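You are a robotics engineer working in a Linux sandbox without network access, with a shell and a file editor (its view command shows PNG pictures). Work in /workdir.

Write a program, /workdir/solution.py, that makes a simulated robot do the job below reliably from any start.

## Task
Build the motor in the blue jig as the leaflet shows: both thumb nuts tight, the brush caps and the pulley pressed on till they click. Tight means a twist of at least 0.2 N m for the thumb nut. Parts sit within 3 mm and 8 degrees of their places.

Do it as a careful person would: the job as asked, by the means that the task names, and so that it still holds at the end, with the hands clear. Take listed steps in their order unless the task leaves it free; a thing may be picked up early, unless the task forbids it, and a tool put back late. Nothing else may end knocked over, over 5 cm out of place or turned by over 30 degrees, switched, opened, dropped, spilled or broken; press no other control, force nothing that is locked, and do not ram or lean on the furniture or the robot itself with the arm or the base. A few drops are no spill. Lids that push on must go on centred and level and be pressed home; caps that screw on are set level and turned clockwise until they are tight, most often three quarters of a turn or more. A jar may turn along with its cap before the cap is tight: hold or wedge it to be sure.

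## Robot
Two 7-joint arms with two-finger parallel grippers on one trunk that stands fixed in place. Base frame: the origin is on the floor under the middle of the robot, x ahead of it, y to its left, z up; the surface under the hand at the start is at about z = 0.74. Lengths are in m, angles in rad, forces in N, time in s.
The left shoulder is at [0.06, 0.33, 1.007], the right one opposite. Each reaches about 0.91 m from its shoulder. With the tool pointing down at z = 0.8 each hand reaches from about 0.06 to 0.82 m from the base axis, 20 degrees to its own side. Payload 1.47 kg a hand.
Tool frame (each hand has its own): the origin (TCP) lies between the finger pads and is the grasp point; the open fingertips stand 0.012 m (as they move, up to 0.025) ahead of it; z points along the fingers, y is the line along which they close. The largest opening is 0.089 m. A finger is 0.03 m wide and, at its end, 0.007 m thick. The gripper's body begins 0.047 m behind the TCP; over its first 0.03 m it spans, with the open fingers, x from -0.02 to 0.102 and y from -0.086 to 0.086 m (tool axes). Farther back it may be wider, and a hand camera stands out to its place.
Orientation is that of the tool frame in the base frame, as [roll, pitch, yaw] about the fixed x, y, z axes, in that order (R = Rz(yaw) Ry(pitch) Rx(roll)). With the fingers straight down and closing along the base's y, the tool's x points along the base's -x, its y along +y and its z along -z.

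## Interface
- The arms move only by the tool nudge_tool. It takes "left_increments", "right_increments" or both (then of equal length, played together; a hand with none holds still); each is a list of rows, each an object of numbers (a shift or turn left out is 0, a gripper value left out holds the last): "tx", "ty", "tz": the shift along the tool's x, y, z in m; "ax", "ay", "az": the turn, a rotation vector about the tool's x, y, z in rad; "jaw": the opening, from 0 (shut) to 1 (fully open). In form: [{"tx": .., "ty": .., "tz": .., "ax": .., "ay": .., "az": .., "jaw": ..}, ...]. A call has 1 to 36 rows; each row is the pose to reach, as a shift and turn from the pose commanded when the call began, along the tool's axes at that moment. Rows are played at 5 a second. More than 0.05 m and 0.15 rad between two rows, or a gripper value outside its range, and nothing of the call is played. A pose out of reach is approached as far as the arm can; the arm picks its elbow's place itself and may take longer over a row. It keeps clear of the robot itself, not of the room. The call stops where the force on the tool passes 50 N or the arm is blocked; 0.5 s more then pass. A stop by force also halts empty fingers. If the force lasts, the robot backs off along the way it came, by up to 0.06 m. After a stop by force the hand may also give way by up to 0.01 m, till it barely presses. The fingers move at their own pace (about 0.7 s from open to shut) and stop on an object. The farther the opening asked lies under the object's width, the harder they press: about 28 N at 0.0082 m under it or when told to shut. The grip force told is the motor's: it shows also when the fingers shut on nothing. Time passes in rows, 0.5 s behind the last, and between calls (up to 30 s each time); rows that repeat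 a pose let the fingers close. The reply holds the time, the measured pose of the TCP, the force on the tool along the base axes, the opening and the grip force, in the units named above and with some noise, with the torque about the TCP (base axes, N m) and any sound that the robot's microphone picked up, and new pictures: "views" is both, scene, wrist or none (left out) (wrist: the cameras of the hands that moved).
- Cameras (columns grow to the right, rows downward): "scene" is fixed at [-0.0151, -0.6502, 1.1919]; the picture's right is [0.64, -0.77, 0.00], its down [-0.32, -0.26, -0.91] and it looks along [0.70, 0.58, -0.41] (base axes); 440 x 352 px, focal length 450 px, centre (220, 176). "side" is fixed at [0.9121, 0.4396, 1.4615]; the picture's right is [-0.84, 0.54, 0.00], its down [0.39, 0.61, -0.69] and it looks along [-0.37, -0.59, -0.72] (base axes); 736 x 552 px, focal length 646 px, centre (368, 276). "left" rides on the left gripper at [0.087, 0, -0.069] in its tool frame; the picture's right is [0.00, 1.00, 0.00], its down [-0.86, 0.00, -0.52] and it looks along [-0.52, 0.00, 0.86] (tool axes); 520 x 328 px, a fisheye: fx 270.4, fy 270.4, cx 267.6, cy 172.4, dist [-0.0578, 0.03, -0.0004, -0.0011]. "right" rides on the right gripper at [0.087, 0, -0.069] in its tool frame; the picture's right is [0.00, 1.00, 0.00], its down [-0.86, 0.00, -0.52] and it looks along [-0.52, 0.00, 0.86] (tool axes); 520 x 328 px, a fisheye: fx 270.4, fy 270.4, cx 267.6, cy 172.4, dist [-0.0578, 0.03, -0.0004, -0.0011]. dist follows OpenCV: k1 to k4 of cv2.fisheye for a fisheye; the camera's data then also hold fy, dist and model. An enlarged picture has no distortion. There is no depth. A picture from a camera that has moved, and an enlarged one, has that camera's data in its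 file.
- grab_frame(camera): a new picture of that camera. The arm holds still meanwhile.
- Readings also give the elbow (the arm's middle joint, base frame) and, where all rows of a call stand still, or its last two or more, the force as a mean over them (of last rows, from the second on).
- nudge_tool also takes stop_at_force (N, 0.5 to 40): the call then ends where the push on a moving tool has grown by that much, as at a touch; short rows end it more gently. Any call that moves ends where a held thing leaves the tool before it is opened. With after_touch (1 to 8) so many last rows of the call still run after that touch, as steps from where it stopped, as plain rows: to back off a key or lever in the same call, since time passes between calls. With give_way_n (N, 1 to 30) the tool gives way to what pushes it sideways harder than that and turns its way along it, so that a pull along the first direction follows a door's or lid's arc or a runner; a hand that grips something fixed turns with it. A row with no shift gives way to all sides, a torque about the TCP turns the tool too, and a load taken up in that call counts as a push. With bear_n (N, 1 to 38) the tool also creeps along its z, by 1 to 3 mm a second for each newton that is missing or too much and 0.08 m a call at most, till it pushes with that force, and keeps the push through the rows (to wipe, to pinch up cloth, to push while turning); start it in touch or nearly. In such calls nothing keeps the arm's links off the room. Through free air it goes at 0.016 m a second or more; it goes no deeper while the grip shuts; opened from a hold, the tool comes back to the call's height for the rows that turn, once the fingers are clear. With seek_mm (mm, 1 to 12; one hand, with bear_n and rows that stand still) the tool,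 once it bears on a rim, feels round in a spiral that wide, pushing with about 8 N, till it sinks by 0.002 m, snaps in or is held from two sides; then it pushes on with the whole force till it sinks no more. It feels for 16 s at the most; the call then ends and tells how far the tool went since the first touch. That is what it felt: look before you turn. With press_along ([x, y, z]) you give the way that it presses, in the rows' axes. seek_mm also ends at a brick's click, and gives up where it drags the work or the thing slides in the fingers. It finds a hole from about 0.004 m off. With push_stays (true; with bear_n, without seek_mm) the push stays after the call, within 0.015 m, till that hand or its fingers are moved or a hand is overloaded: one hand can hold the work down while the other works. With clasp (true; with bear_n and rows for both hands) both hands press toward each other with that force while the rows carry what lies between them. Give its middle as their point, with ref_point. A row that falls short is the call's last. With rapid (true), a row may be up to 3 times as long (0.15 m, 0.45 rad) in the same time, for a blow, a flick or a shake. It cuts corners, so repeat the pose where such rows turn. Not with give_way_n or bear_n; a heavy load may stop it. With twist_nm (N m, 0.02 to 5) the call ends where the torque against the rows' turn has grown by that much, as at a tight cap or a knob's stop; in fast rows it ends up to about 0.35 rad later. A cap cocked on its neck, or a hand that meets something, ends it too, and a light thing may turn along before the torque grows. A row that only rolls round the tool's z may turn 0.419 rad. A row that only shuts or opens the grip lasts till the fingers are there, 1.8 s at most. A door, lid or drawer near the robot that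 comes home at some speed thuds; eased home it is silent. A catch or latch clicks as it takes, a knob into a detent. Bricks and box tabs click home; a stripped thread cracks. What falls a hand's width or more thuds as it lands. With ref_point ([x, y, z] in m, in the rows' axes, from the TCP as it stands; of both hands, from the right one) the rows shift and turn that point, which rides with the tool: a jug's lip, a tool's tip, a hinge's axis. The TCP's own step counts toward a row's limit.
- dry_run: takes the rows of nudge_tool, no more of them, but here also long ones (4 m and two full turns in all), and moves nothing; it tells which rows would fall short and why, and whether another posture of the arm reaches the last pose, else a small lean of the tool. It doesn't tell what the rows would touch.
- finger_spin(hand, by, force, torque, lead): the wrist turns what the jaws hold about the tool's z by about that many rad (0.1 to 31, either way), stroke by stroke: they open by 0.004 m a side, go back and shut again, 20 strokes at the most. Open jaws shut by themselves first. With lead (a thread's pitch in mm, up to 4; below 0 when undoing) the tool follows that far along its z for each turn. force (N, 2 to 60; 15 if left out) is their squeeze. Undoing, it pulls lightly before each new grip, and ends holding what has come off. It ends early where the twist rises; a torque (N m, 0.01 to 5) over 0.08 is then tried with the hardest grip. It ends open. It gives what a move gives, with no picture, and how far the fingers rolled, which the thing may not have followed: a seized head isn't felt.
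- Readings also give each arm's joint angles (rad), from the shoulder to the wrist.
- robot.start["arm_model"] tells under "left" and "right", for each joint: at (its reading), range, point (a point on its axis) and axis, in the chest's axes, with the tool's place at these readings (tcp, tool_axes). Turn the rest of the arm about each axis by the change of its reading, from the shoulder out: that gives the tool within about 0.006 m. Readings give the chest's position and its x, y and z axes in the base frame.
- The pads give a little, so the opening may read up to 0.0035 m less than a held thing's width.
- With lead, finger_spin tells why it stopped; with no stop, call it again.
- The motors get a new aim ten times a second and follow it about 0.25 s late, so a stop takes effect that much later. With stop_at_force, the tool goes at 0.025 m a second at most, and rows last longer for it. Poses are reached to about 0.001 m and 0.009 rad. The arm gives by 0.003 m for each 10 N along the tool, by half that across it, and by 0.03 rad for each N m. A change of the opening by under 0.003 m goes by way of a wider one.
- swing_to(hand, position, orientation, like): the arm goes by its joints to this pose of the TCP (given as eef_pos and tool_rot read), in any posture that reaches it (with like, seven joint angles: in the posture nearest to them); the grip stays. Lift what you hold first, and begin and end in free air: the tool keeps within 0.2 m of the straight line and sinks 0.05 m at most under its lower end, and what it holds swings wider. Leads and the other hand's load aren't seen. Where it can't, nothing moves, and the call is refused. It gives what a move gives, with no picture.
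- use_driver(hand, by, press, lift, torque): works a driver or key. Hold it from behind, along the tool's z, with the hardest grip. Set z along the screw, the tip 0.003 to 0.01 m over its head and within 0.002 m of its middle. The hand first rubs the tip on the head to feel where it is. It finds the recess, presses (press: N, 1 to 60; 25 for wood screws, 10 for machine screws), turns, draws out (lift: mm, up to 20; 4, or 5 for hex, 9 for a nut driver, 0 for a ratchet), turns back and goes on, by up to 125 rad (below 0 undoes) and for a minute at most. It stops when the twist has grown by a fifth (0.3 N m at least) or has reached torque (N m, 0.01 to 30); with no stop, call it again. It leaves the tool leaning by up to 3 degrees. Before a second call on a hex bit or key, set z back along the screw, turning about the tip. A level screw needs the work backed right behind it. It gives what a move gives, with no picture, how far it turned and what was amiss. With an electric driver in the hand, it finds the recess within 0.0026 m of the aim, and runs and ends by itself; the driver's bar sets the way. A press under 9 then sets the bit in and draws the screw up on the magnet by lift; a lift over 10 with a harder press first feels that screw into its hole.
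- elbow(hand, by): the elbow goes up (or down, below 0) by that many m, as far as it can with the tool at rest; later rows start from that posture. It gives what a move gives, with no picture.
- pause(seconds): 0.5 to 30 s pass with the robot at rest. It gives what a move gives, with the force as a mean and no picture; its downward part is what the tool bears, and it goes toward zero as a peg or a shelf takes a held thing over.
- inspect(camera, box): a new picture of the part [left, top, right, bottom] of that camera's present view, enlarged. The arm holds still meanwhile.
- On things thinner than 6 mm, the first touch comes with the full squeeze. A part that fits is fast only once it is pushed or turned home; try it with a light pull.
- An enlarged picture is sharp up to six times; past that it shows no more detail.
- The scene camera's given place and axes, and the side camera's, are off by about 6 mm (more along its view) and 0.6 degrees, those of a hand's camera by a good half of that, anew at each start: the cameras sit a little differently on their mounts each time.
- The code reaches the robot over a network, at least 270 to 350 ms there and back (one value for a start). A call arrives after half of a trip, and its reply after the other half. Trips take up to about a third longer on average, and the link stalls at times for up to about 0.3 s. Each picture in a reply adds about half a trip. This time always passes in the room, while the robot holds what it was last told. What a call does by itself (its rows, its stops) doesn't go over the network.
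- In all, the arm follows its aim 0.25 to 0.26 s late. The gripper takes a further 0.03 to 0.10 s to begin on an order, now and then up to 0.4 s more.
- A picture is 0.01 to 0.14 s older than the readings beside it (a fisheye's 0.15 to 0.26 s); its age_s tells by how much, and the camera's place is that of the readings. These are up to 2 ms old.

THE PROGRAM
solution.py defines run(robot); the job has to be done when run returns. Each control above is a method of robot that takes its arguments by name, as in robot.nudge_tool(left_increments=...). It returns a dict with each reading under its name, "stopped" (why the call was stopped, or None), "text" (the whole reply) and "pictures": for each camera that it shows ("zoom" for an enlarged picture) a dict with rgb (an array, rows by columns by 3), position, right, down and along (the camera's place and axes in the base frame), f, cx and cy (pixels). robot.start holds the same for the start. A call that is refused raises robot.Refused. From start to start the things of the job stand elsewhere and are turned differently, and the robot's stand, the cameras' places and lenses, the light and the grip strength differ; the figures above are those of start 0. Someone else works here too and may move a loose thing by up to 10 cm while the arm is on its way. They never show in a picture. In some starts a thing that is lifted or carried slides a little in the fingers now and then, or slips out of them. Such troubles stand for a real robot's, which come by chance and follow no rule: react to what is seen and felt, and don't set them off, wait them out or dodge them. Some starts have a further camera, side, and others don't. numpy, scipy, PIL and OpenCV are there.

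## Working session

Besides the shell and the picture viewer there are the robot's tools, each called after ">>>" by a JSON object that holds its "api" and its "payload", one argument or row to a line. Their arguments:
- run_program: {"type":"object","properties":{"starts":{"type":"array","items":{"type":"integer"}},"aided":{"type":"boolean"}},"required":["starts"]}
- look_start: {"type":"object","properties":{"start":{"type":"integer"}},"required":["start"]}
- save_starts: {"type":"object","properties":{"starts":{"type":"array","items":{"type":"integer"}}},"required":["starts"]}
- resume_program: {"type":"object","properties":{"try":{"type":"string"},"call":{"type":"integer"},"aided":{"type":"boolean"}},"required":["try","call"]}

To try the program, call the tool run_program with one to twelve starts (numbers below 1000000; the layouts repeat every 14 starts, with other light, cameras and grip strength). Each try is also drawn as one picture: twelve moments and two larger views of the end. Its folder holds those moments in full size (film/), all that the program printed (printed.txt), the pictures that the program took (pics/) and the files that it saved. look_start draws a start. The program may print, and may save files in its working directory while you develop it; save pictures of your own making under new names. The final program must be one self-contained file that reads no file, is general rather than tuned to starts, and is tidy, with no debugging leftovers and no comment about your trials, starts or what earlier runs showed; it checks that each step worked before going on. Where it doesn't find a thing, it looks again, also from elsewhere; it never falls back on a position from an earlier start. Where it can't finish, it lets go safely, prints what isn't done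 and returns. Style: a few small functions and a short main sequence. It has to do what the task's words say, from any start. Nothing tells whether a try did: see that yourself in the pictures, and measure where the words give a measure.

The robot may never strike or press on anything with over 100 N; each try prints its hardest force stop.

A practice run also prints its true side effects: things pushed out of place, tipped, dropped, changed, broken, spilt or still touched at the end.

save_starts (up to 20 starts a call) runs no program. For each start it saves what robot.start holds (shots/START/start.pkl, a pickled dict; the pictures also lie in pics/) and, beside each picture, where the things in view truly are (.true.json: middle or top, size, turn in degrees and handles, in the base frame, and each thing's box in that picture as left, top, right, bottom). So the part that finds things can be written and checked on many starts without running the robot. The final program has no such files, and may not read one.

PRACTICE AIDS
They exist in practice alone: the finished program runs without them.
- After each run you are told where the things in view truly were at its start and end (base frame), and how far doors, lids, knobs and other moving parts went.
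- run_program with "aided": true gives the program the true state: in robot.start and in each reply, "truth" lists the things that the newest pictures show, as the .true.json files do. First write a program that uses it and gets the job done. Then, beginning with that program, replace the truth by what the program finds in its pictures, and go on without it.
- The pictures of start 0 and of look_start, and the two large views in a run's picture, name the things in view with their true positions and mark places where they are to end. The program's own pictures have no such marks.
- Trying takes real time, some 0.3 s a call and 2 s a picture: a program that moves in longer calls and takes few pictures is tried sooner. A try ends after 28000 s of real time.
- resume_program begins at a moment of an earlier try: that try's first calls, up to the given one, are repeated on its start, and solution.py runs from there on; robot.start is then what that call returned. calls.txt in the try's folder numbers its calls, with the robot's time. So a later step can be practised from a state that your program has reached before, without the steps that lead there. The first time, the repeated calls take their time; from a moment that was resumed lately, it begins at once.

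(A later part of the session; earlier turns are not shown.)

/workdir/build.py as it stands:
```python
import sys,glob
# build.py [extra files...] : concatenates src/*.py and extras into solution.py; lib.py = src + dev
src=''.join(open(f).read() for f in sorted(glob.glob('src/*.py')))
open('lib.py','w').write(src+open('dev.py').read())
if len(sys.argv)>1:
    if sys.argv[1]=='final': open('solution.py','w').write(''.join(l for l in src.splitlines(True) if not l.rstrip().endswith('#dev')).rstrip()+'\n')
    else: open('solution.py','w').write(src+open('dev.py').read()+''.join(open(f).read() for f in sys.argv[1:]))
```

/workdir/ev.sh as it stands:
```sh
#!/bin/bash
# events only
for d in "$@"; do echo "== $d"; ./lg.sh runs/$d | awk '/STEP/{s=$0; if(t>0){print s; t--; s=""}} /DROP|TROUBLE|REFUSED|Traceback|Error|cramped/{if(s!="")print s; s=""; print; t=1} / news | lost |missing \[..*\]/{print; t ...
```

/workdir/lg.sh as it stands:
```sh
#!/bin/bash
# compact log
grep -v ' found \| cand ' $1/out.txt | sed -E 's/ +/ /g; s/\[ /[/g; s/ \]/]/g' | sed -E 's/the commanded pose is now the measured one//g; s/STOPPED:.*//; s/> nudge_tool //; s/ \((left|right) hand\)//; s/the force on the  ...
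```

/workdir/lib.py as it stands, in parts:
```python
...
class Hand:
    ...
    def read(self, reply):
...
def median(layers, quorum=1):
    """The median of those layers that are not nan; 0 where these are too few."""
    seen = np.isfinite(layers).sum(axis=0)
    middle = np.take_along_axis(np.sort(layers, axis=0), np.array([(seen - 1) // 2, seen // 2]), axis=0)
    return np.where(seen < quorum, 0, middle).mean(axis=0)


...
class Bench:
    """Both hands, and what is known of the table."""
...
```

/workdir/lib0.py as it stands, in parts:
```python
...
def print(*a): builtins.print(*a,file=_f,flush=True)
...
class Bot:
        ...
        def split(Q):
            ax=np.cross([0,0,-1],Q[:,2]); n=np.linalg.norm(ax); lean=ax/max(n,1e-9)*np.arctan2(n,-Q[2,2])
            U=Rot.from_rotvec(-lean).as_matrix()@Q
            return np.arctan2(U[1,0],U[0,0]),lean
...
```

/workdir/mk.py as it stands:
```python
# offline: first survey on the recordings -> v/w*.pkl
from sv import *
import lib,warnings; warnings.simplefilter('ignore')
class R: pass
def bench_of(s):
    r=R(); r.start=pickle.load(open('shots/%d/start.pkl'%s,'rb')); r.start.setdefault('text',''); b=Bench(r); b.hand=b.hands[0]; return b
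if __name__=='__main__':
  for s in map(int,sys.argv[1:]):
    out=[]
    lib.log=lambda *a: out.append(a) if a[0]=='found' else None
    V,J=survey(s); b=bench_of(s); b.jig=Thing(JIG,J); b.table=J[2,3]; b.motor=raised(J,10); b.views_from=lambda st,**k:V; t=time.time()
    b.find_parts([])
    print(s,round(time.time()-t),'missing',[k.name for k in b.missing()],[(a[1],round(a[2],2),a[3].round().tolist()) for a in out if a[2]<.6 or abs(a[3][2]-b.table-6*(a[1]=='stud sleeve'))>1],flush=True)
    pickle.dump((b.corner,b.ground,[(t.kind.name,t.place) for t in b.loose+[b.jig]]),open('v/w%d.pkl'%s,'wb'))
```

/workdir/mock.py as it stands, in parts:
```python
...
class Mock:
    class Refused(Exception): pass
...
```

```bash
cd /workdir && export OMP_NUM_THREADS=1 && cat > st.py <<'E'
# statistics of the steps of runs
import sys,re,glob,numpy as np
R={}
for d in sys.argv[1:]:
    for blk in re.split(r'\n(?=\[[^\]]*\] STEP)',open(d+'/out.txt').read())[1:]:
        m=re.search(r'STEP (.*?) (left|right) .* to \[(.*?)\]',blk); z=float(m[3].split()[2]); k=m[1][-9:]+(' top' if z>830 and m[1] in('oil ring','bronze bush') else '')
        if z<746 or 'DROP' in blk or 'slipped' in blk: continue
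        r=R.setdefault(k,dict(n=0,sight=[],held=[],slid=[],guide=[],sits=[],seek=0,press=0,redo=0,down=[])); r['n']+=1
        for key,pat in dict(sight=r'sight ([\d.]+)',held=r'held [\d.]+ ([\d.]+)',slid=r'slid ([\d.]+)',guide=r'guide \D+([\d.]+)',sits=r'sits ([\d.]+)').items(): r[key]+=map(float,re.findall(pat,blk))
        r['seek']+=' seek ' in blk; r['redo']+=blk.count(' load ')>1; r['down']+=[float(x) for x in re.findall(r'down (-?[\d.]+)',blk)[-1:]]
        r['press']+=any(float(x.split()[2])<-5 for x in re.findall(r'miss \[(.*?)\]',blk))
for k,r in R.items(): print('%-13s n%2d seek %d redo %d bump %d'%(k,r['n'],r['seek'],r['redo'],r['press']),*['%s %.2f/%.2f'%(q,min(r[q]),np.median(r[q])) for q in('sight','held','slid','guide','sits') if r[q]],'down',r['down'] and (min(r['down']),max(r['down'])))
E
python3 st.py runs/01[79]_*; grep -c cramped runs/01[79]_*/out.txt | tr '\n' ' '; (python3 mock.py 0 1 2 3 4 5 6 > o1 2>&1 &  python3 mock.py 7 8 9 10 11 12 13 > o2 2>&1; wait); cat o1 o2 | grep -v '^   ' | cut -c1-260
```

```text
 end bell     n17 seek 2 redo 0 bump 0 sight 0.59/0.83 held 0.57/0.75 slid 0.59/0.82 sits 0.66/0.77 down (-1.76, 0.7)
onze bush     n10 seek 2 redo 0 bump 0 sight 0.96/0.97 held 0.96/0.98 slid 0.96/0.98 sits 0.71/0.78 down (-0.5, 0.2)
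oil ring      n13 seek 4 redo 5 bump 2 sight 0.71/0.89 held 0.70/0.95 slid 0.87/0.96 sits 0.52/0.58 down (0.1, 7.2)
ield ring     n 7 seek 2 redo 1 bump 0 sight 0.64/0.73 held 0.68/0.73 slid 0.67/0.70 sits 0.60/0.76 down (-0.5, 0.39)
armature      n11 seek 1 redo 1 bump 0 sight 0.68/0.81 held 0.55/0.63 slid 0.58/0.79 guide 0.98/0.98 sits 0.69/0.80 down (-3.6, 0.54)
st collar     n 9 seek 0 redo 0 bump 0 sight 0.91/0.96 held 0.93/0.96 slid 0.91/0.96 guide 0.88/0.89 sits 0.70/0.80 down (-0.27, 0.3)
ud sleeve     n17 seek 2 redo 0 bump 0 sight 0.80/0.90 held 0.71/0.82 slid 0.80/0.93 guide 0.82/0.88 sits 0.63/0.77 down (-1.47, 0.4)
oil ring top  n 7 seek 3 redo 0 bump 0 sight 0.87/0.90 held 0.84/0.93 slid 0.87/0.93 sits 0.54/0.60 down (-1.7, 0.1)
onze bush top n 5 seek 0 redo 0 bump 0 sight 0.94/0.97 held 0.96/0.97 slid 0.91/0.96 guide 0.93/0.96 sits 0.69/0.71 down (-0.2, 0.2)
ck washer     n10 seek 2 redo 0 bump 0 sight 0.09/0.95 held 0.93/0.96 slid 0.94/0.95 guide 0.93/0.99 sits 0.82/0.90 down (-1.1, 0.1)
thumb nut     n10 seek 0 redo 0 bump 1 sight 0.56/0.78 held 0.65/0.89 slid 0.74/0.81 guide 0.85/0.92 sits 0.61/0.68 down (4.75, 6.2)
cartridge     n 8 seek 3 redo 0 bump 0 sight 0.85/0.94 held 0.89/0.98 slid 0.87/0.93 guide 0.53/0.79 sits 0.59/0.82 down (-0.4, -0.0)
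brush cap     n 8 seek 0 redo 0 bump 0 sight 0.90/0.93 held 0.90/0.97 slid 0.87/0.93 guide 0.98/0.99 sits 0.68/0.95 down (4.1, 8.9)
pulley        n 4 seek 0 redo 0 bump 0 sight 0.95/0.96 held 0.95/0.96 slid 0.93/0.95 guide 0.93/0.97 sits 0.69/0.80 down (0.7, 1.2)
runs/017_start37/out.txt:2 runs/017_start38/out.txt:4 runs/017_start39/out.txt:3 runs/017_start40/out.txt:1 runs/017_start41/out.txt:2 runs/017_start49/out.txt:4 runs/019_start42/out.txt:2 runs/019_start43/out.txt:7 runs/019_start44/out.txt:8 runs/019_start45/out.txt:1 0 cpu 28 t 765 calls 234 pics 96 rmature l 8.5 l40;  sleeve l 5.3 l10; il ring l 7.2 l10; rtridge l 9.0 l-20; rtridge STOP r 5.9 l30 set()
1 cpu 28 t 740 calls 231 pics 97 rmature STOP l 2.6 l-0; il ring r 6.2 l10; ze bush r 5.9 l10; ush cap r 6.1 l-0; ush cap r 6.0 l-0 set()
2 cpu 27 t 719 calls 231 pics 96 rmature r 5.8 l20;  sleeve l 5.4 l10;  sleeve l 5.1 l10; il ring l 6.9 l10; ush cap r 6.3 l-0; ush cap STOP r 5.7 l20 set()
3 cpu 28 t 752 calls 234 pics 96 rtridge STOP r 2.0 l-0;  collar r 7.5 l-0; il ring l 7.5 l20; ush cap r 5.9 l-0; ush cap l 5.4 l-0 set()
4 cpu 29 t 755 calls 240 pics 99  washer r 6.7 l10; rtridge STOP r 2.3 l-0; ush cap r 5.5 l-0; ush cap r 5.7 l-0; pulley STOP l 5.5 l20 set()
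5 cpu 29 t 711 calls 226 pics 97 rmature STOP l 2.3 l-0;  washer l 6.0 l10; umb nut r 6.7 l20; ush cap r 6.7 l-0; ush cap r 6.1 l-0 set()
6 cpu 23 t 706 calls 221 pics 93 il ring l 6.8 l10; ze bush l 6.5 l20; ush cap r 5.8 l-0; ush cap r 8.5 l-10 set()
7 cpu 36 t 762 calls 237 pics 99 rmature STOP l 2.8 l80; FIND; rmature l 8.1 l70;  sleeve l 5.4 l10;  sleeve l 5.1 l10; rtridge STOP r 3.6 l-0; ush cap r 6.1 l-0; ush cap r 8.3 l10 set()
8 cpu 24 t 713 calls 222 pics 93  sleeve l 5.3 l10; il ring l 7.1 l10;  washer r 6.0 l10; ush cap r 6.1 l-0; ush cap r 6.7 l-0 set()
9 cpu 23 t 720 calls 225 pics 93 il ring l 7.2 l20;  washer r 6.6 l10; rtridge l 8.4 l-20; ush cap r 5.4 l-0 set()
10 cpu 24 t 710 calls 226 pics 96  collar r 7.6 l20;  sleeve r 5.9 l20;  sleeve r 6.5 l20; il ring l 9.4 l30; ze bush r 6.4 l20; rtridge STOP r 4.2 l-0; ush cap r 5.1 l-0; ush cap r 5.4 l-0 set()
11 cpu 30 t 746 calls 236 pics 99  collar l 5.7 l-0;  sleeve l 5.4 l10;  sleeve l 5.1 l10; il ring l 6.7 l10; rtridge STOP r 2.5 l-0; rtridge STOP r 5.1 l-10; ush cap r 5.1 l-0; ush cap r 6.0 l-0 set()
12 cpu 29 t 779 calls 242 pics 99 rmature l 6.0 l20;  sleeve l 5.4 l10;  sleeve l 5.2 l10; il ring r 8.5 l30; umb nut r 5.0 l-0; rtridge STOP l 9.6 l50; ush cap r 6.0 l-0; ush cap STOP r 6.5 l30; ush cap l 5.5 l-0 set()
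13 cpu 27 t 749 calls 235 pics 96  washer STOP r 2.6 l-0;  collar r 7.8 l-10; il ring l 5.5 l-0; ush cap r 5.9 l-0; ush cap r 5.9 l-0 set()
```

```bash
cd /workdir && export OMP_NUM_THREADS=1 && for d in runs/01[79]_*; do ./lg.sh $d | awk '/STEP/{b=""; nut=/thumb nut/} {b=b"\n"substr($0,1,150)} nut&&/miss/&&$7<-5{print b}' | tail -8; done; cat > x_cap.py <<'E'

# ---- development: give up when one step takes too long
_fit0=fit_part
def fit_part(b,seat):
    _S['step']=_S['t']; return _fit0(b,seat)
_vf0=Bench.views_from
def _vf(b,*a,**k):
    if _S['t']-_S.get('step',1e9)>380: raise b.hand.robot.Refused('dev cap')
    return _vf0(b,*a,**k)
Bench.views_from=_vf
E
python3 build.py x_cap.py
```

```text
[2378 c1018 v411] missing ['thumb nut']
[2415 c1041 v422] cramped [-2.87 -0.71 2.5 1.21 0.41 1.35 -3.06]
[2453 c1062 v431] missing ['thumb nut']
[2474 c1071 v435] miss [3.93 -2.62 -1.8 0.32 -0.29 -0.26]
[2496 c1084 v441] missing ['thumb nut']
[2531 c1104 v450] cramped [-2.94 -0.57 2.49 1.43 0.35 1.26 -3.06]
[2547 c1111 v452] miss [1.62 0.51 -5.43 0.21 0. -0.12]
[2574 c1127 v459] missing ['thumb nut']
```

>>> {"api": "run_program", "payload": {
  "starts": [46,47,48,50,51,52,53,54,55,56,57,58]
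}}

```text
start 46: the program ran to its end; ended at 1678 s after 659 calls; force stops 0; side effects: none; picture: runs/021_start46/film.png
truly, at the start (base frame, m): studded end bell middle [0.394, 0.241, 0.8], turned -91.0 degrees; bronze bush middle [0.342, 0.013, 0.749], turned -88.0 degrees; bronze bush middle [0.68, 0.032, 0.749], turned 100.0 degrees; oil ring middle [0.398, -0.003, 0.744], turned 53.0 degrees; oil ring middle [0.597, 0.253, 0.744], turned -65.0 degrees; field ring middle [0.555, 0.134, 0.766], turned -93.0 degrees; armature middle [0.701, 0.341, 0.799], turned -63.0 degrees; stud sleeve middle [0.699, 0.197, 0.785], turned -90.0 degrees; stud sleeve middle [0.699, 0.139, 0.785], turned -90.0 degrees; thrust collar middle [0.524, 0.292, 0.744], turned -15.0 degrees; top end bell middle [0.543, -0.171, 0.764], turned -56.0 degrees; thick washer middle [0.442, -0.333, 0.744], turned 176.0 degrees; brush cartridge middle [0.664, -0.231, 0.75], turned -50.0 degrees; thick washer middle [0.771, -0.289, 0.744], turned 51.0 degrees; brush cartridge middle [0.489, -0.003, 0.75], turned -4.0 degrees; thumb nut middle [0.485, 0.215, 0.747], turned 65.0 degrees
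truly, at the end (base frame, m): studded end bell middle [0.476, 0.045, 0.783], turned -71.0 degrees; bronze bush middle [0.516, 0.057, 0.781], turned -72.0 degrees; bronze bush middle [0.432, 0.032, 0.785], turned -89.0 degrees; oil ring middle [0.518, 0.058, 0.78], turned 107.0 degrees; oil ring middle [0.437, 0.033, 0.785], turned -70.0 degrees; field ring middle [0.497, 0.052, 0.782], turned -74.0 degrees; armature middle [0.466, 0.042, 0.783], turned 113.0 degrees; stud sleeve middle [0.496, 0.018, 0.815], turned -60.0 degrees; stud sleeve middle [0.475, 0.079, 0.749], turned 98.0 degrees; thrust collar middle [0.45, 0.037, 0.783], turned 90.0 degrees; top end bell middle [0.454, 0.039, 0.785], turned 109.0 degrees; thick washer middle [0.447, 0.003, 0.818], turned -74.0 degrees; brush cartridge middle [0.604, 0.003, 0.76], turned 88.0 degrees; thick washer middle [0.426, 0.065, 0.753], turned 110.0 degrees; brush cartridge middle [0.492, -0.007, 0.75], turned 15.0 degrees; thumb nut middle [0.436, 0.0, 0.818], turned -58.0 degrees
Looking again, as the armature slipped out of the fingers.
Looking again, as the armature slipped out of the fingers.
Looking again, as the right hand was stopped in row 4 (right hand): the held thing left the tool; the commanded pose is now the measured one.
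Looking again, as the brush cartridge is not seen at its place.
Looking again, as no brush cartridge was found that a hand can bring to its place.
Not done: dev cap; still to be fitted: brush cartridge, brush cartridge, brush cap, brush cap, pulley.

start 47: the program ran to its end; ended at 1028 s after 436 calls; force stops 0; side effects: none; picture: runs/021_start47/film.png
truly, at the start (base frame, m): studded end bell middle [0.381, 0.237, 0.8], turned 161.0 degrees; bronze bush middle [0.422, 0.057, 0.749], turned 12.0 degrees; bronze bush middle [0.714, 0.121, 0.749], turned -15.0 degrees; oil ring middle [0.555, 0.239, 0.744], turned -101.0 degrees; oil ring middle [0.625, 0.17, 0.744], turned -94.0 degrees; field ring middle [0.337, 0.131, 0.766], turned 53.0 degrees; armature middle [0.58, 0.044, 0.809], turned -115.0 degrees; stud sleeve middle [0.699, 0.247, 0.785], turned -90.0 degrees; stud sleeve middle [0.699, 0.189, 0.785], turned -90.0 degrees; thrust collar middle [0.647, 0.012, 0.744], turned -136.0 degrees; top end bell middle [0.429, -0.099, 0.764], turned -87.0 degrees; thick washer middle [0.69, 0.006, 0.744], turned -178.0 degrees; brush cartridge middle [0.496, -0.259, 0.75], turned -79.0 degrees; thick washer middle [0.594, -0.164, 0.744], turned 163.0 degrees; brush cartridge middle [0.622, -0.053, 0.75], turned -33.0 degrees; thumb nut middle [0.751, -0.055, 0.747], turned -50.0 degrees
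truly, at the end (base frame, m): studded end bell middle [0.564, 0.055, 0.81], turned -91.0 degrees; bronze bush middle [0.564, 0.055, 0.767], turned -32.0 degrees; bronze bush middle [0.564, 0.055, 0.856], turned -6.0 degrees; oil ring middle [0.564, 0.056, 0.764], turned -146.0 degrees; oil ring middle [0.564, 0.055, 0.851], turned -115.0 degrees; field ring middle [0.564, 0.055, 0.788], turned 6.0 degrees; armature middle [0.563, 0.055, 0.819], turned -131.0 degrees; stud sleeve middle [0.563, 0.009, 0.799], turned -151.0 degrees; stud sleeve middle [0.564, 0.101, 0.799], turned -32.0 degrees; thrust collar middle [0.564, 0.055, 0.836], turned -165.0 degrees; top end bell middle [0.564, 0.055, 0.832], turned -91.0 degrees; thick washer middle [0.566, 0.101, 0.851], turned -165.0 degrees; brush cartridge middle [0.605, 0.053, 0.83], turned -91.0 degrees; thick washer middle [0.563, 0.009, 0.851], turned 176.0 degrees; brush cartridge middle [0.523, 0.056, 0.83], turned -91.0 degrees; thumb nut middle [0.565, 0.101, 0.862], turned 13.0 degrees
Looking again, as the thrust collar is not where it was.
The motor is built.

start 48: the program ran to its end; ended at 914 s after 396 calls; force stops 0; side effects: none; picture: runs/021_start48/film.png
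truly, at the start (base frame, m): studded end bell middle [0.371, 0.205, 0.8], turned -97.0 degrees; bronze bush middle [0.609, 0.307, 0.749], turned -171.0 degrees; bronze bush middle [0.823, 0.259, 0.749], turned 100.0 degrees; oil ring middle [0.799, 0.363, 0.744], turned -127.0 degrees; oil ring middle [0.662, 0.083, 0.744], turned -12.0 degrees; field ring middle [0.406, 0.088, 0.766], turned -106.0 degrees; armature middle [0.605, 0.184, 0.799], turned -101.0 degrees; stud sleeve middle [0.699, 0.247, 0.785], turned -90.0 degrees; stud sleeve middle [0.699, 0.189, 0.785], turned -90.0 degrees; thrust collar middle [0.589, 0.359, 0.744], turned 108.0 degrees; top end bell middle [0.447, -0.035, 0.764], turned 67.0 degrees; thick washer middle [0.575, -0.177, 0.744], turned 109.0 degrees; brush cartridge middle [0.623, -0.145, 0.75], turned -132.0 degrees; thick washer middle [0.56, -0.129, 0.744], turned 158.0 degrees; brush cartridge middle [0.629, -0.179, 0.75], turned 84.0 degrees; thumb nut middle [0.57, -0.068, 0.747], turned 164.0 degrees
truly, at the end (base frame, m): studded end bell middle [0.565, 0.054, 0.81], turned -90.0 degrees; bronze bush middle [0.565, 0.054, 0.767], turned 114.0 degrees; bronze bush middle [0.565, 0.053, 0.856], turned 87.0 degrees; oil ring middle [0.565, 0.053, 0.851], turned -158.0 degrees; oil ring middle [0.565, 0.054, 0.764], turned -57.0 degrees; field ring middle [0.565, 0.054, 0.788], turned -152.0 degrees; armature middle [0.565, 0.054, 0.819], turned -131.0 degrees; stud sleeve middle [0.564, 0.009, 0.799], turned -45.0 degrees; stud sleeve middle [0.565, 0.101, 0.799], turned -135.0 degrees; thrust collar middle [0.565, 0.054, 0.836], turned 78.0 degrees; top end bell middle [0.565, 0.053, 0.832], turned 90.0 degrees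; thick washer middle [0.565, 0.007, 0.851], turned 124.0 degrees; brush cartridge middle [0.606, 0.053, 0.83], turned 91.0 degrees; thick washer middle [0.566, 0.1, 0.851], turned -170.0 degrees; brush cartridge middle [0.524, 0.054, 0.83], turned 90.0 degrees; thumb nut middle [0.565, 0.1, 0.862], turned -76.0 degrees
The motor is built.

start 50: the program ran to its end; ended at 920 s after 401 calls; force stops 0; side effects: none; picture: runs/021_start50/film.png
truly, at the start (base frame, m): studded end bell middle [0.535, 0.014, 0.8], turned -128.0 degrees; bronze bush middle [0.672, -0.186, 0.749], turned -171.0 degrees; bronze bush middle [0.425, -0.097, 0.749], turned -19.0 degrees; oil ring middle [0.371, 0.05, 0.744], turned 133.0 degrees; oil ring middle [0.758, 0.17, 0.744], turned -160.0 degrees; field ring middle [0.458, 0.13, 0.766], turned -84.0 degrees; armature middle [0.563, 0.162, 0.799], turned -100.0 degrees; stud sleeve middle [0.699, 0.047, 0.785], turned -90.0 degrees; stud sleeve middle [0.699, -0.011, 0.785], turned -90.0 degrees; thrust collar middle [0.537, -0.252, 0.744], turned 103.0 degrees; top end bell middle [0.429, -0.449, 0.764], turned -147.0 degrees; thick washer middle [0.753, -0.47, 0.744], turned -148.0 degrees; brush cartridge middle [0.691, -0.127, 0.75], turned -139.0 degrees; thick washer middle [0.582, -0.44, 0.744], turned -136.0 degrees; brush cartridge middle [0.659, -0.362, 0.75], turned 158.0 degrees; thumb nut middle [0.384, -0.19, 0.747], turned 153.0 degrees
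truly, at the end (base frame, m): studded end bell middle [0.564, -0.144, 0.81], turned -90.0 degrees; bronze bush middle [0.565, -0.144, 0.856], turned 179.0 degrees; bronze bush middle [0.565, -0.144, 0.767], turned 27.0 degrees; oil ring middle [0.565, -0.144, 0.764], turned 148.0 degrees; oil ring middle [0.566, -0.145, 0.851], turned 170.0 degrees; field ring middle [0.565, -0.144, 0.788], turned -54.0 degrees; armature middle [0.565, -0.144, 0.819], turned -145.0 degrees; stud sleeve middle [0.564, -0.098, 0.799], turned -106.0 degrees; stud sleeve middle [0.565, -0.19, 0.799], turned -107.0 degrees; thrust collar middle [0.565, -0.143, 0.836], turned 89.0 degrees; top end bell middle [0.565, -0.144, 0.832], turned -90.0 degrees; thick washer middle [0.565, -0.098, 0.851], turned -118.0 degrees; brush cartridge middle [0.524, -0.144, 0.83], turned 88.0 degrees; thick washer middle [0.565, -0.19, 0.851], turned -106.0 degrees; brush cartridge middle [0.606, -0.145, 0.83], turned 90.0 degrees; thumb nut middle [0.564, -0.19, 0.862], turned 35.0 degrees
The motor is built.

start 51: the program ran to its end; ended at 1701 s after 684 calls; force stops 0; side effects: none; picture: runs/021_start51/film.png
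truly, at the start (base frame, m): studded end bell middle [0.44, 0.014, 0.8], turned -19.0 degrees; bronze bush middle [0.673, 0.342, 0.749], turned -77.0 degrees; bronze bush middle [0.689, -0.026, 0.749], turned -84.0 degrees; oil ring middle [0.585, 0.13, 0.744], turned 77.0 degrees; oil ring middle [0.811, 0.346, 0.744], turned -89.0 degrees; field ring middle [0.418, 0.285, 0.766], turned 141.0 degrees; armature middle [0.374, 0.113, 0.799], turned 94.0 degrees; stud sleeve middle [0.699, 0.197, 0.785], turned -90.0 degrees; stud sleeve middle [0.699, 0.139, 0.785], turned -90.0 degrees; thrust collar middle [0.639, 0.079, 0.744], turned 153.0 degrees; top end bell middle [0.526, -0.162, 0.764], turned 19.0 degrees; thick washer middle [0.383, -0.079, 0.744], turned 126.0 degrees; brush cartridge middle [0.729, 0.035, 0.75], turned -175.0 degrees; thick washer middle [0.73, -0.073, 0.744], turned -127.0 degrees; brush cartridge middle [0.697, -0.199, 0.75], turned 146.0 degrees; thumb nut middle [0.5, 0.221, 0.747], turned 137.0 degrees
truly, at the end (base frame, m): studded end bell middle [0.564, 0.004, 0.81], turned -89.0 degrees; bronze bush middle [0.565, 0.004, 0.856], turned 1.0 degrees; bronze bush middle [0.564, 0.004, 0.767], turned -38.0 degrees; oil ring middle [0.564, 0.004, 0.764], turned 71.0 degrees; oil ring middle [0.565, 0.004, 0.851], turned -119.0 degrees; field ring middle [0.564, 0.005, 0.788], turned 68.0 degrees; armature middle [0.564, 0.004, 0.819], turned 80.0 degrees; stud sleeve middle [0.566, -0.042, 0.799], turned -103.0 degrees; stud sleeve middle [0.563, 0.05, 0.799], turned 128.0 degrees; thrust collar middle [0.564, 0.004, 0.836], turned 124.0 degrees; top end bell middle [0.565, 0.004, 0.833], turned 91.0 degrees; thick washer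 middle [0.565, -0.042, 0.851], turned 112.0 degrees; brush cartridge middle [0.729, 0.035, 0.75], turned -175.0 degrees; thick washer middle [0.564, 0.05, 0.852], turned -141.0 degrees; brush cartridge middle [0.697, -0.199, 0.75], turned 146.0 degrees; thumb nut middle [0.565, -0.042, 0.862], turned 14.0 degrees
Looking again, as the bronze bush slipped out of the fingers.
Looking again, as the stud sleeve slipped out of the fingers.
Looking again, as the bronze bush slipped out of the fingers.
Looking again, as no bronze bush was found that a hand can bring to its place.
Looking again, as the thumb nut slipped out of the fingers.
Looking again, as no thumb nut was found that a hand can bring to its place.
Not done: dev cap; still to be fitted: thumb nut, brush cartridge, brush cartridge, brush cap, brush cap, pulley.

start 52: the program ran to its end; ended at 1208 s after 481 calls; force stops 0; side effects: none; picture: runs/021_start52/film.png
truly, at the start (base frame, m): studded end bell middle [0.472, -0.158, 0.8], turned -38.0 degrees; bronze bush middle [0.377, 0.032, 0.749], turned -9.0 degrees; bronze bush middle [0.794, -0.128, 0.749], turned 107.0 degrees; oil ring middle [0.84, 0.139, 0.744], turned -171.0 degrees; oil ring middle [0.455, 0.15, 0.744], turned -40.0 degrees; field ring middle [0.588, 0.05, 0.766], turned -78.0 degrees; armature middle [0.666, 0.064, 0.799], turned 143.0 degrees; stud sleeve middle [0.749, -0.003, 0.785], turned -90.0 degrees; stud sleeve middle [0.749, -0.061, 0.785], turned -90.0 degrees; thrust collar middle [0.812, -0.298, 0.744], turned -180.0 degrees; top end bell middle [0.522, -0.32, 0.764], turned 45.0 degrees; thick washer middle [0.633, -0.291, 0.744], turned 118.0 degrees; brush cartridge middle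 [0.688, -0.167, 0.75], turned 171.0 degrees; thick washer middle [0.715, -0.264, 0.744], turned 52.0 degrees; brush cartridge middle [0.648, -0.364, 0.75], turned 6.0 degrees; thumb nut middle [0.744, -0.358, 0.747], turned 52.0 degrees
truly, at the end (base frame, m): studded end bell middle [0.614, -0.195, 0.81], turned -90.0 degrees; bronze bush middle [0.614, -0.195, 0.767], turned 19.0 degrees; bronze bush middle [0.615, -0.195, 0.856], turned 96.0 degrees; oil ring middle [0.616, -0.195, 0.851], turned 157.0 degrees; oil ring middle [0.615, -0.195, 0.764], turned -25.0 degrees; field ring middle [0.615, -0.195, 0.788], turned -50.0 degrees; armature middle [0.615, -0.195, 0.819], turned 172.0 degrees; stud sleeve middle [0.615, -0.148, 0.799], turned -134.0 degrees; stud sleeve middle [0.615, -0.241, 0.799], turned -61.0 degrees; thrust collar middle [0.615, -0.195, 0.836], turned 112.0 degrees; top end bell middle [0.615, -0.195, 0.832], turned 89.0 degrees; thick washer middle [0.615, -0.149, 0.851], turned 0.0 degrees; brush cartridge middle [0.574, -0.195, 0.83], turned -92.0 degrees; thick washer middle [0.615, -0.241, 0.851], turned 67.0 degrees; brush cartridge middle [0.656, -0.196, 0.83], turned 90.0 degrees; thumb nut middle [0.614, -0.241, 0.862], turned -51.0 degrees
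Looking again, as the thrust collar slipped out of the fingers.
Looking again, as the brush cartridge is not where it was.
The motor is built.

start 53: the program ran to its end; ended at 1769 s after 685 calls; force stops 0; side effects: none; picture: runs/021_start53/film.png
truly, at the start (base frame, m): studded end bell middle [0.424, -0.058, 0.8], turned -67.0 degrees; bronze bush middle [0.598, 0.074, 0.749], turned -142.0 degrees; bronze bush middle [0.539, 0.021, 0.749], turned -92.0 degrees; oil ring middle [0.764, 0.209, 0.744], turned -115.0 degrees; oil ring middle [0.361, 0.147, 0.744], turned 107.0 degrees; field ring middle [0.49, 0.141, 0.766], turned 59.0 degrees; armature middle [0.608, 0.136, 0.799], turned 112.0 degrees; stud sleeve middle [0.699, 0.097, 0.785], turned -90.0 degrees; stud sleeve middle [0.699, 0.039, 0.785], turned -90.0 degrees; thrust collar middle [0.659, 0.104, 0.744], turned 115.0 degrees; top end bell middle [0.452, -0.215, 0.764], turned 98.0 degrees; thick washer middle [0.47, -0.362, 0.744], turned 85.0 degrees; brush cartridge middle [0.613, -0.176, 0.75], turned -52.0 degrees; thick washer middle [0.492, -0.319, 0.744], turned 180.0 degrees; brush cartridge middle [0.641, -0.116, 0.75], turned 171.0 degrees; thumb nut middle [0.688, -0.269, 0.747], turned 117.0 degrees
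truly, at the end (base frame, m): studded end bell middle [0.565, -0.094, 0.81], turned -90.0 degrees; bronze bush middle [0.565, -0.095, 0.856], turned -128.0 degrees; bronze bush middle [0.565, -0.095, 0.767], turned -61.0 degrees; oil ring middle [0.565, -0.095, 0.851], turned -144.0 degrees; oil ring middle [0.564, -0.094, 0.764], turned 131.0 degrees; field ring middle [0.565, -0.094, 0.788], turned 15.0 degrees; armature middle [0.565, -0.095, 0.819], turned 82.0 degrees; stud sleeve middle [0.565, -0.14, 0.799], turned -120.0 degrees; stud sleeve middle [0.564, -0.048, 0.799], turned -91.0 degrees; thrust collar middle [0.565, -0.095, 0.836], turned 56.0 degrees; top end bell middle [0.565, -0.095, 0.832], turned 90.0 degrees; thick washer middle [0.564, -0.048, 0.851], turned 115.0 degrees; brush cartridge middle [0.524, -0.095, 0.83], turned 90.0 degrees; thick washer middle [0.565, -0.141, 0.851], turned -165.0 degrees; brush cartridge middle [0.606, -0.095, 0.83], turned 90.0 degrees; thumb nut middle [0.565, -0.14, 0.862], turned -60.0 degrees
Looking again, as the oil ring slipped out of the fingers.
Looking again, as the top end bell slipped out of the fingers.
Looking again, as the thumb nut slipped out of the fingers.
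Looking again, as the thumb nut slipped out of the fingers.
Looking again, as the thumb nut slipped out of the fingers.
Looking again, as no thumb nut was found that a hand can bring to its place.
The motor is built.

start 54: the program ran to its end; ended at 1476 s after 534 calls; force stops 0; side effects: none; picture: runs/021_start54/film.png
truly, at the start (base frame, m): studded end bell middle [0.463, 0.077, 0.8], turned -99.0 degrees; bronze bush middle [0.567, 0.25, 0.749], turned 70.0 degrees; bronze bush middle [0.655, 0.318, 0.749], turned -92.0 degrees; oil ring middle [0.562, 0.193, 0.744], turned -11.0 degrees; oil ring middle [0.788, -0.011, 0.744], turned -141.0 degrees; field ring middle [0.461, 0.229, 0.766], turned -61.0 degrees; armature middle [0.794, 0.208, 0.799], turned -87.0 degrees; stud sleeve middle [0.749, 0.197, 0.785], turned -90.0 degrees; stud sleeve middle [0.749, 0.139, 0.785], turned -90.0 degrees; thrust collar middle [0.715, -0.129, 0.744], turned 141.0 degrees; top end bell middle [0.615, -0.135, 0.764], turned -90.0 degrees; thick washer middle [0.375, -0.059, 0.744], turned -35.0 degrees; brush cartridge middle [0.522, -0.016, 0.75], turned -51.0 degrees; thick washer middle [0.576, -0.267, 0.744], turned 126.0 degrees; brush cartridge middle [0.734, 0.01, 0.75], turned 106.0 degrees; thumb nut middle [0.756, -0.291, 0.747], turned 40.0 degrees
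truly, at the end (base frame, m): studded end bell middle [0.614, 0.005, 0.81], turned -89.0 degrees; bronze bush middle [0.614, 0.005, 0.767], turned 9.0 degrees; bronze bush middle [0.615, 0.005, 0.856], turned -123.0 degrees; oil ring middle [0.614, 0.005, 0.764], turned -54.0 degrees; oil ring middle [0.614, 0.004, 0.851], turned -141.0 degrees; field ring middle [0.614, 0.005, 0.788], turned -120.0 degrees; armature middle [0.614, 0.005, 0.819], turned -146.0 degrees; stud sleeve middle [0.616, -0.041, 0.799], turned -29.0 degrees; stud sleeve middle [0.614, 0.052, 0.799], turned -104.0 degrees; thrust collar middle [0.615, 0.005, 0.836], turned 156.0 degrees; top end bell middle [0.614, 0.005, 0.833], turned 90.0 degrees; thick washer middle [0.615, -0.041, 0.851], turned -45.0 degrees; brush cartridge middle [0.522, -0.016, 0.75], turned -51.0 degrees; thick washer middle [0.613, 0.051, 0.852], turned 148.0 degrees; brush cartridge middle [0.734, 0.01, 0.75], turned 106.0 degrees; thumb nut middle [0.842, 0.152, 0.753], turned 120.0 degrees
Looking again, as the studded end bell does not go in.
Looking again, as the thumb nut is not seen at its place.
Looking again, as the thumb nut slipped out of the fingers.
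Looking again, as no thumb nut was found that a hand can bring to its place.
Not done: dev cap; still to be fitted: thumb nut, brush cartridge, brush cartridge, brush cap, brush cap, pulley.

start 55: the program ran to its end; ended at 1869 s after 747 calls; force stops 0; side effects: none; picture: runs/021_start55/film.png
truly, at the start (base frame, m): studded end bell middle [0.597, 0.143, 0.8], turned 172.0 degrees; bronze bush middle [0.401, -0.039, 0.749], turned -3.0 degrees; bronze bush middle [0.44, 0.047, 0.749], turned -102.0 degrees; oil ring middle [0.762, 0.295, 0.744], turned 73.0 degrees; oil ring middle [0.453, -0.006, 0.744], turned 166.0 degrees; field ring middle [0.484, 0.285, 0.766], turned 40.0 degrees; armature middle [0.75, 0.246, 0.799], turned 143.0 degrees; stud sleeve middle [0.699, 0.197, 0.785], turned -90.0 degrees; stud sleeve middle [0.699, 0.139, 0.785], turned -90.0 degrees; thrust collar middle [0.763, -0.112, 0.744], turned -90.0 degrees; top end bell middle [0.541, -0.172, 0.764], turned -85.0 degrees; thick washer middle [0.593, -0.075, 0.744], turned 143.0 degrees; brush cartridge middle [0.713, -0.113, 0.75], turned 174.0 degrees; thick washer middle [0.661, -0.108, 0.744], turned -78.0 degrees; brush cartridge middle [0.451, -0.27, 0.75], turned -101.0 degrees; thumb nut middle [0.466, -0.075, 0.747], turned -172.0 degrees
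truly, at the end (base frame, m): studded end bell middle [0.564, 0.004, 0.81], turned 91.0 degrees; bronze bush middle [0.564, 0.004, 0.767], turned 28.0 degrees; bronze bush middle [0.564, 0.003, 0.856], turned -36.0 degrees; oil ring middle [0.564, 0.003, 0.851], turned 43.0 degrees; oil ring middle [0.564, 0.004, 0.764], turned 152.0 degrees; field ring middle [0.564, 0.004, 0.788], turned -36.0 degrees; armature middle [0.564, 0.004, 0.819], turned 85.0 degrees; stud sleeve middle [0.564, -0.041, 0.799], turned -119.0 degrees; stud sleeve middle [0.563, 0.05, 0.799], turned 87.0 degrees; thrust collar middle [0.564, 0.004, 0.836], turned 19.0 degrees; top end bell middle [0.564, 0.003, 0.832], turned -89.0 degrees; thick washer middle [0.565, -0.042, 0.851], turned 53.0 degrees; brush cartridge middle [0.523, 0.003, 0.83], turned 90.0 degrees; thick washer middle [0.564, 0.05, 0.851], turned -108.0 degrees; brush cartridge middle [0.605, 0.003, 0.83], turned -89.0 degrees; thumb nut middle [0.565, -0.042, 0.862], turned 40.0 degrees
Looking again, as the bronze bush slipped out of the fingers.
Looking again, as the stud sleeve slipped out of the fingers.
Looking again, as the stud sleeve slipped out of the fingers.
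Looking again, as no oil ring was found that a hand can bring to its place.
Looking again, as the brush cartridge slipped out of the fingers.
Looking again, as the pulley slipped out of the fingers.
The motor is built.

start 56: the program ran to its end; ended at 1019 s after 421 calls; force stops 0; side effects: none; picture: runs/021_start56/film.png
truly, at the start (base frame, m): studded end bell middle [0.621, 0.004, 0.8], turned 106.0 degrees; bronze bush middle [0.52, 0.153, 0.749], turned 7.0 degrees; bronze bush middle [0.482, 0.066, 0.749], turned 126.0 degrees; oil ring middle [0.417, 0.17, 0.744], turned -154.0 degrees; oil ring middle [0.751, 0.118, 0.744], turned -72.0 degrees; field ring middle [0.665, 0.172, 0.766], turned -85.0 degrees; armature middle [0.877, 0.114, 0.799], turned -122.0 degrees; stud sleeve middle [0.699, 0.047, 0.785], turned -90.0 degrees; stud sleeve middle [0.699, -0.011, 0.785], turned -90.0 degrees; thrust collar middle [0.465, -0.168, 0.744], turned -73.0 degrees; top end bell middle [0.577, -0.287, 0.764], turned -77.0 degrees; thick washer middle [0.583, -0.42, 0.744], turned -113.0 degrees; brush cartridge middle [0.502, -0.191, 0.75], turned 106.0 degrees; thick washer middle [0.488, -0.072, 0.744], turned 15.0 degrees; brush cartridge middle [0.758, -0.275, 0.75], turned -170.0 degrees; thumb nut middle [0.714, -0.386, 0.747], turned 18.0 degrees
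truly, at the end (base frame, m): studded end bell middle [0.565, -0.145, 0.81], turned 90.0 degrees; bronze bush middle [0.565, -0.145, 0.856], turned -24.0 degrees; bronze bush middle [0.565, -0.145, 0.767], turned 156.0 degrees; oil ring middle [0.565, -0.145, 0.764], turned -154.0 degrees; oil ring middle [0.565, -0.144, 0.851], turned -102.0 degrees; field ring middle [0.565, -0.145, 0.788], turned -145.0 degrees; armature middle [0.565, -0.145, 0.819], turned -106.0 degrees; stud sleeve middle [0.565, -0.099, 0.799], turned -101.0 degrees; stud sleeve middle [0.565, -0.191, 0.799], turned -105.0 degrees; thrust collar middle [0.565, -0.144, 0.836], turned -27.0 degrees; top end bell middle [0.565, -0.145, 0.832], turned 89.0 degrees; thick washer middle [0.565, -0.191, 0.851], turned -84.0 degrees; brush cartridge middle [0.606, -0.146, 0.83], turned 90.0 degrees; thick washer middle [0.565, -0.099, 0.851], turned -91.0 degrees; brush cartridge middle [0.524, -0.145, 0.83], turned -91.0 degrees; thumb nut middle [0.565, -0.099, 0.862], turned 108.0 degrees
The motor is built.

start 57: the program ran to its end; ended at 1456 s after 582 calls; force stops 0; side effects: none; picture: runs/021_start57/film.png
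truly, at the start (base frame, m): studded end bell middle [0.428, 0.032, 0.8], turned 12.0 degrees; bronze bush middle [0.569, 0.092, 0.749], turned 42.0 degrees; bronze bush middle [0.716, 0.007, 0.749], turned -77.0 degrees; oil ring middle [0.748, -0.166, 0.744], turned 29.0 degrees; oil ring middle [0.407, 0.191, 0.744], turned 176.0 degrees; field ring middle [0.554, 0.164, 0.766], turned -122.0 degrees; armature middle [0.536, -0.048, 0.809], turned 121.0 degrees; stud sleeve middle [0.699, 0.147, 0.785], turned -90.0 degrees; stud sleeve middle [0.699, 0.089, 0.785], turned -90.0 degrees; thrust collar middle [0.685, -0.147, 0.744], turned -108.0 degrees; top end bell middle [0.46, -0.232, 0.764], turned -61.0 degrees; thick washer middle [0.357, -0.341, 0.744], turned -86.0 degrees; brush cartridge middle [0.643, -0.241, 0.75], turned 17.0 degrees; thick washer middle [0.428, -0.037, 0.744], turned -156.0 degrees; brush cartridge middle [0.613, 0.075, 0.75], turned 123.0 degrees; thumb nut middle [0.598, -0.33, 0.747], turned 65.0 degrees
truly, at the end (base frame, m): studded end bell middle [0.565, -0.044, 0.81], turned 90.0 degrees; bronze bush middle [0.565, -0.044, 0.767], turned -2.0 degrees; bronze bush middle [0.565, -0.044, 0.856], turned -108.0 degrees; oil ring middle [0.565, -0.044, 0.851], turned 13.0 degrees; oil ring middle [0.565, -0.044, 0.764], turned 130.0 degrees; field ring middle [0.565, -0.044, 0.788], turned 178.0 degrees; armature middle [0.565, -0.044, 0.819], turned 123.0 degrees; stud sleeve middle [0.565, -0.09, 0.799], turned -120.0 degrees; stud sleeve middle [0.565, 0.002, 0.799], turned -117.0 degrees; thrust collar middle [0.564, -0.044, 0.836], turned -92.0 degrees; top end bell middle [0.565, -0.045, 0.832], turned 90.0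 degrees; thick washer middle [0.565, 0.002, 0.851], turned -56.0 degrees; brush cartridge middle [0.606, -0.045, 0.83], turned 90.0 degrees; thick washer middle [0.565, -0.09, 0.851], turned -172.0 degrees; brush cartridge middle [0.524, -0.045, 0.83], turned 90.0 degrees; thumb nut middle [0.565, 0.002, 0.862], turned -16.0 degrees
Looking again, as the thumb nut is not seen at its place.
Looking again, as no thumb nut was found that a hand can bring to its place.
The motor is built.

start 58: the program ran to its end; ended at 986 s after 426 calls; force stops 0; side effects: none; picture: runs/021_start58/film.png
truly, at the start (base frame, m): studded end bell middle [0.425, 0.087, 0.8], turned 112.0 degrees; bronze bush middle [0.517, -0.183, 0.749], turned -121.0 degrees; bronze bush middle [0.688, -0.231, 0.749], turned 60.0 degrees; oil ring middle [0.54, 0.018, 0.744], turned -86.0 degrees; oil ring middle [0.78, 0.217, 0.744], turned 147.0 degrees; field ring middle [0.59, 0.09, 0.766], turned 5.0 degrees; armature middle [0.75, -0.008, 0.799], turned 77.0 degrees; stud sleeve middle [0.699, 0.097, 0.785], turned -90.0 degrees; stud sleeve middle [0.699, 0.039, 0.785], turned -90.0 degrees; thrust collar middle [0.619, -0.205, 0.744], turned -49.0 degrees; top end bell middle [0.443, -0.061, 0.764], turned 77.0 degrees; thick washer middle [0.671, -0.061, 0.744], turned -29.0 degrees; brush cartridge middle [0.552, -0.306, 0.75], turned 82.0 degrees; thick washer middle [0.427, -0.398, 0.744], turned -154.0 degrees; brush cartridge middle [0.443, -0.2, 0.75], turned 8.0 degrees; thumb nut middle [0.764, -0.336, 0.747], turned -64.0 degrees
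truly, at the end (base frame, m): studded end bell middle [0.564, -0.094, 0.81], turned 90.0 degrees; bronze bush middle [0.565, -0.094, 0.767], turned -59.0 degrees; bronze bush middle [0.565, -0.095, 0.856], turned 70.0 degrees; oil ring middle [0.565, -0.093, 0.764], turned -100.0 degrees; oil ring middle [0.565, -0.095, 0.851], turned 116.0 degrees; field ring middle [0.565, -0.094, 0.788], turned -39.0 degrees; armature middle [0.565, -0.094, 0.819], turned 124.0 degrees; stud sleeve middle [0.564, -0.048, 0.799], turned -179.0 degrees; stud sleeve middle [0.564, -0.14, 0.799], turned -75.0 degrees; thrust collar middle [0.565, -0.094, 0.836], turned -64.0 degrees; top end bell middle [0.565, -0.095, 0.832], turned 89.0 degrees; thick washer middle [0.565, -0.048, 0.851], turned -30.0 degrees; brush cartridge middle [0.524, -0.094, 0.83], turned 89.0 degrees; thick washer middle [0.565, -0.14, 0.851], turned -125.0 degrees; brush cartridge middle [0.606, -0.095, 0.83], turned -91.0 degrees; thumb nut middle [0.565, -0.048, 0.862], turned 25.0 degrees
The motor is built.
```

```bash
cd /workdir; cp -r src src_021; ./lg.sh runs/021_start46 | awk '/STEP thumb/{p=1} /STEP brush/{p=0} p' | grep -v lean | cut -c1-170; ./ev.sh 021_start51 021_start54 | grep -v cramped
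```

```text
[839 c346 v128] STEP thumb nut left 1.7 grip [0. 30.85 0. 0.] from [485. 215. 740. 0. 0. -15.] to [564. -42. 855. 0. 0. -31.] real 1883
[849 c349 v129] sight 0.85 [0.45 0.4 0. 0. 0. -0.]
[852 c350 v129] at [-0.64 -0.09 -1.16 0.02 0. 0.01]
[853 c352 v130] held 25.5 0.91 [0.47 0.36 -1.26 0.11 -0.02 0.05]
[860 c355 v131] load 0.81 [-0.08 -0.05 -0. -0. 0. -0.] slid 0.82 [-0.73 -0.21 -0.49 -0.42 0.66 -0.]
[860 c356 v132] guide stud 0.92 [0.11 -0.1]
[866 c358 v132] down 5.7 [0.37 0.22] [-1.4 0.2 0.5]
[870 c361 v133] motor 0.71 [-0.88 -0.09 -0.61]
[870 c361 v133] sits 0.63 [-0.05 -0.78 0.]
[932 c376 v133] stroke 0.24 38.71 27.8 0.02 [0.2 -0.5 0.1] [-0.15 0.08 -0.24]
[938 c378 v133] ['row 4: T
[938 c378 v133] stroke 0.24 39.84 27.6 -0.12 [2. 0.6 -0.3] [0.15 -0.32 -1.34]
[940 c379 v133] STEP thumb nut right 3.01 grip [0. 30.85 0. 0.] from [668. -63. 740. 0. 0. 15.] to [564. 50. 855. 0. 0. 45.] real 2254
[950 c381 v133] miss [-4.23 0.77 -2.66 0.21 0.11 -0.01] [0.3 0.5 0.2]
[952 c383 v134] sight 0.8 [0.39 0.44 0. 0. 0. 0.]
[954 c384 v134] at [-0.49 0.87 0.14 0.21 0.11 -0.01]
[956 c386 v135] held 25.8 0.91 [0.18 0.19 -0.16 -0.08 0.04 -0.02]
[962 c389 v136] load 0.84 [0. -0.11 -0. 0. 0. 0.] slid 0.84 [-0.23 0.08 -0.1 0.69 0.53 0.01]
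[962 c390 v137] guide stud 0.89 [-1.18 -0.17]
[968 c392 v137] down 5.8 [0.6 0.13] [-0.8 -1.3 3.6]
[973 c395 v138] motor 0.71 [-1.62 -0.31 -0.15]
[973 c395 v138] sits 0.64 [0.95 -0.01 0.]
[1033 c410 v138] ['row 12: T
[1033 c410 v138] stroke 0.24 37.15 27.6 -0.09 [-1.6 -0.3 0.9] [-0.01 0.32 -1.24]
== 021_start51
[123 c71 v35] STEP studded end bell left 1.4 grip [-46 112.68 0 90] from [439 14 740 0 0 -19] to [564 5 750 0 0 -90]
[169 c84 v39] STEP bronze bush left 2.17 grip [0 36.26 0 0] from [672 343 740 0 0 0] to [564 4 758 0 0 -75]
[186 c92 v41] TROUBLE the bronze bush slipped out of the fingers
[224 c108 v49] news [(1.82, [616, 223, 748]), (0.75, [698, 140, 772])]
[243 c116 v53] lost 0.8 (([616., 223., 749]), 71)
[243 c116 v53] STEP bronze bush right 3.64 grip [-7 36.26 0 0] from [688 -26 740 0 0 30] to [564 4 758 0 0 75]
[442 c200 v79] STEP stud sleeve left 4.92 grip [-10 79.95 0 0] from [698 140 746 0 0 -15] to [564 50 760 0 0 -120]
[460 c208 v81] TROUBLE the stud sleeve slipped out of the fingers
[498 c224 v89] news [(1.46, [564, 206, 748])]
[516 c232 v93] lost 0.86 (([565., 226., 746]), 90)
[516 c232 v93] STEP stud sleeve left 8.8 grip [23.94 68.82 50 0] from [563 186 746 176 -90 91] to [374 145 740 0 0 -120]
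[661 c287 v109] STEP bronze bush left 6.52 grip [13.97 32.56 20 0] from [623 217 746 -3 -71 -38] to [378 41 740 0 0 -120]
[677 c295 v111] TROUBLE the bronze bush slipped out of the fingers
[697 c303 v115] news [(1.58, [702, 170, 754]), (1.41, [700, 214, 754])]
[715 c311 v119] lost 0.0 None
[745 c319 v123] lost 0.12 (([710., 209., 755]), 77)
[777 c327 v127] news [(1.59, [481, 72, 748]), (1.58, [683, 132, 754])]
[795 c335 v131] lost 0.89 (([481., 73., 748]), 180)
[889 c376 v151] missing ['bronze bush']
[889 c376 v151] STEP bronze bush right 11.21 grip [13.26 -9.17 60 180] from [480 73 758 -180 0 -135] to [457 -95 751 120 -90 0]
[955 c396 v158] news [(1.83, [462, -99, 748])]
[973 c404 v162] lost 0.64 (([462., -98., 749]), 72)
[973 c404 v162] STEP bronze bush right 4.94 grip [-16.55 28.54 -50 0] from [457 -91 746 5 72 -48] to [446 73 740 0 0 0]
[1063 c433 v170] STEP thick washer right 2.14 grip [0 26.7 0 0] from [382 -79 740 0 0 45] to [565 -42 847 0 0 31]
[1111 c452 v175] STEP thick washer right 6.6 grip [5.91 28.92 -10 0] from [730 -72 740 0 0 45] to [564 50 847 0 0 31]
[1238 c499 v185] STEP thumb nut right 4.15 grip [-7 30.85 0 0] from [751 -262 740 0 0 0] to [563 50 855 0 0 31]
[1259 c508 v187] TROUBLE the thumb nut slipped out of the fingers
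[1279 c516 v191] news [(2.07, [755, -320, 748])]
[1297 c524 v195] lost 0.0 None
[1329 c533 v199] news []
[1392 c574 v219] news [(2.22, [756, -320, 748]), (0.71, [810, 348, 748]), (0.63, [672, 348, 748])]
[1412 c582 v223] lost 0.0 None
[1443 c591 v227] lost 0.08 (([815., 348., 757]), 88)
[1468 c599 v231] lost 0.09 (([684., 351., 759]), 88)
[1516 c620 v241] news []
[1579 c657 v259] news [(2.12, [756, -320, 748]), (0.69, [810, 350, 748]), (0.51, [671, 350, 748])]
[1601 c666 v263] lost 0.52 (([755., -320., 747]), 172)
[1641 c675 v267] lost 0.08 (([810., 352., 756]), 90)
[1667 c683 v271] lost 0.1 (([682., 349., 757]), 101)
Not done: dev cap; still to be fitted: thumb nut, brush cartridge, brush cartridge, brush cap, brush cap, pull
== 021_start54
[136 c74 v35] STEP studded end bell left 1.69 grip [-46 112.68 0 90] from [463 77 740 0 0 -99] to [614 5 750 0 0 -90]
[276 c101 v40] TROUBLE the studded end bell does not go in
[311 c116 v45] news [(2.88, [448, 87, 748])]
[330 c124 v49] lost 0.8 (([448., 87., 800]), 0)
[330 c124 v49] STEP studded end bell right 2.06 grip [46 112.68 0 90] from [448 87 740 0 -0 -85] to [614 5 750 0 0 -90]
[955 c357 v112] STEP thumb nut right 5.05 grip [-10 30.85 0 0] from [756 -292 740 0 0 -45] to [615 52 855 0 0 28]
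[1001 c376 v118] TROUBLE the thumb nut is not seen at its place
[1055 c395 v126] news []
[1075 c403 v130] news [(0.55, [755, -299, 748])]
[1093 c411 v134] lost 0.1 (([745., -314., 750]), 159)
[1126 c420 v138] news [(0.51, [716, 193, 748]), (0.26, [669, 32, 748])]
[1145 c428 v142] lost 0.63 (([719., 198., 752]), 90)
[1185 c436 v146] lost 0.34 (([655., 31., 757]), 65)
[1185 c436 v146] STEP thumb nut left 10.88 grip [20.57 22.12 30 0] from [726 194 752 84 -88 -114] to [444 17 740 0 0 60]
[1221 c444 v148] TROUBLE the thumb nut slipped out of the fingers
[1242 c452 v152] news []
[1261 c460 v156] news [(0.21, [669, 33, 748])]
[1280 c468 v160] lost 0.0 None
[1365 c512 v180] news [(1.67, [843, 152, 748]), (0.54, [756, -299, 748])]
[1399 c524 v184] lost 0.55 (([843., 152., 752]), 91)
[1441 c533 v188] lost 0.07 (([753., -295., 751]), 164)
Not done: dev cap; still to be fitted: thumb nut, brush cartridge, brush cartridge, brush cap, brush cap, pull
```

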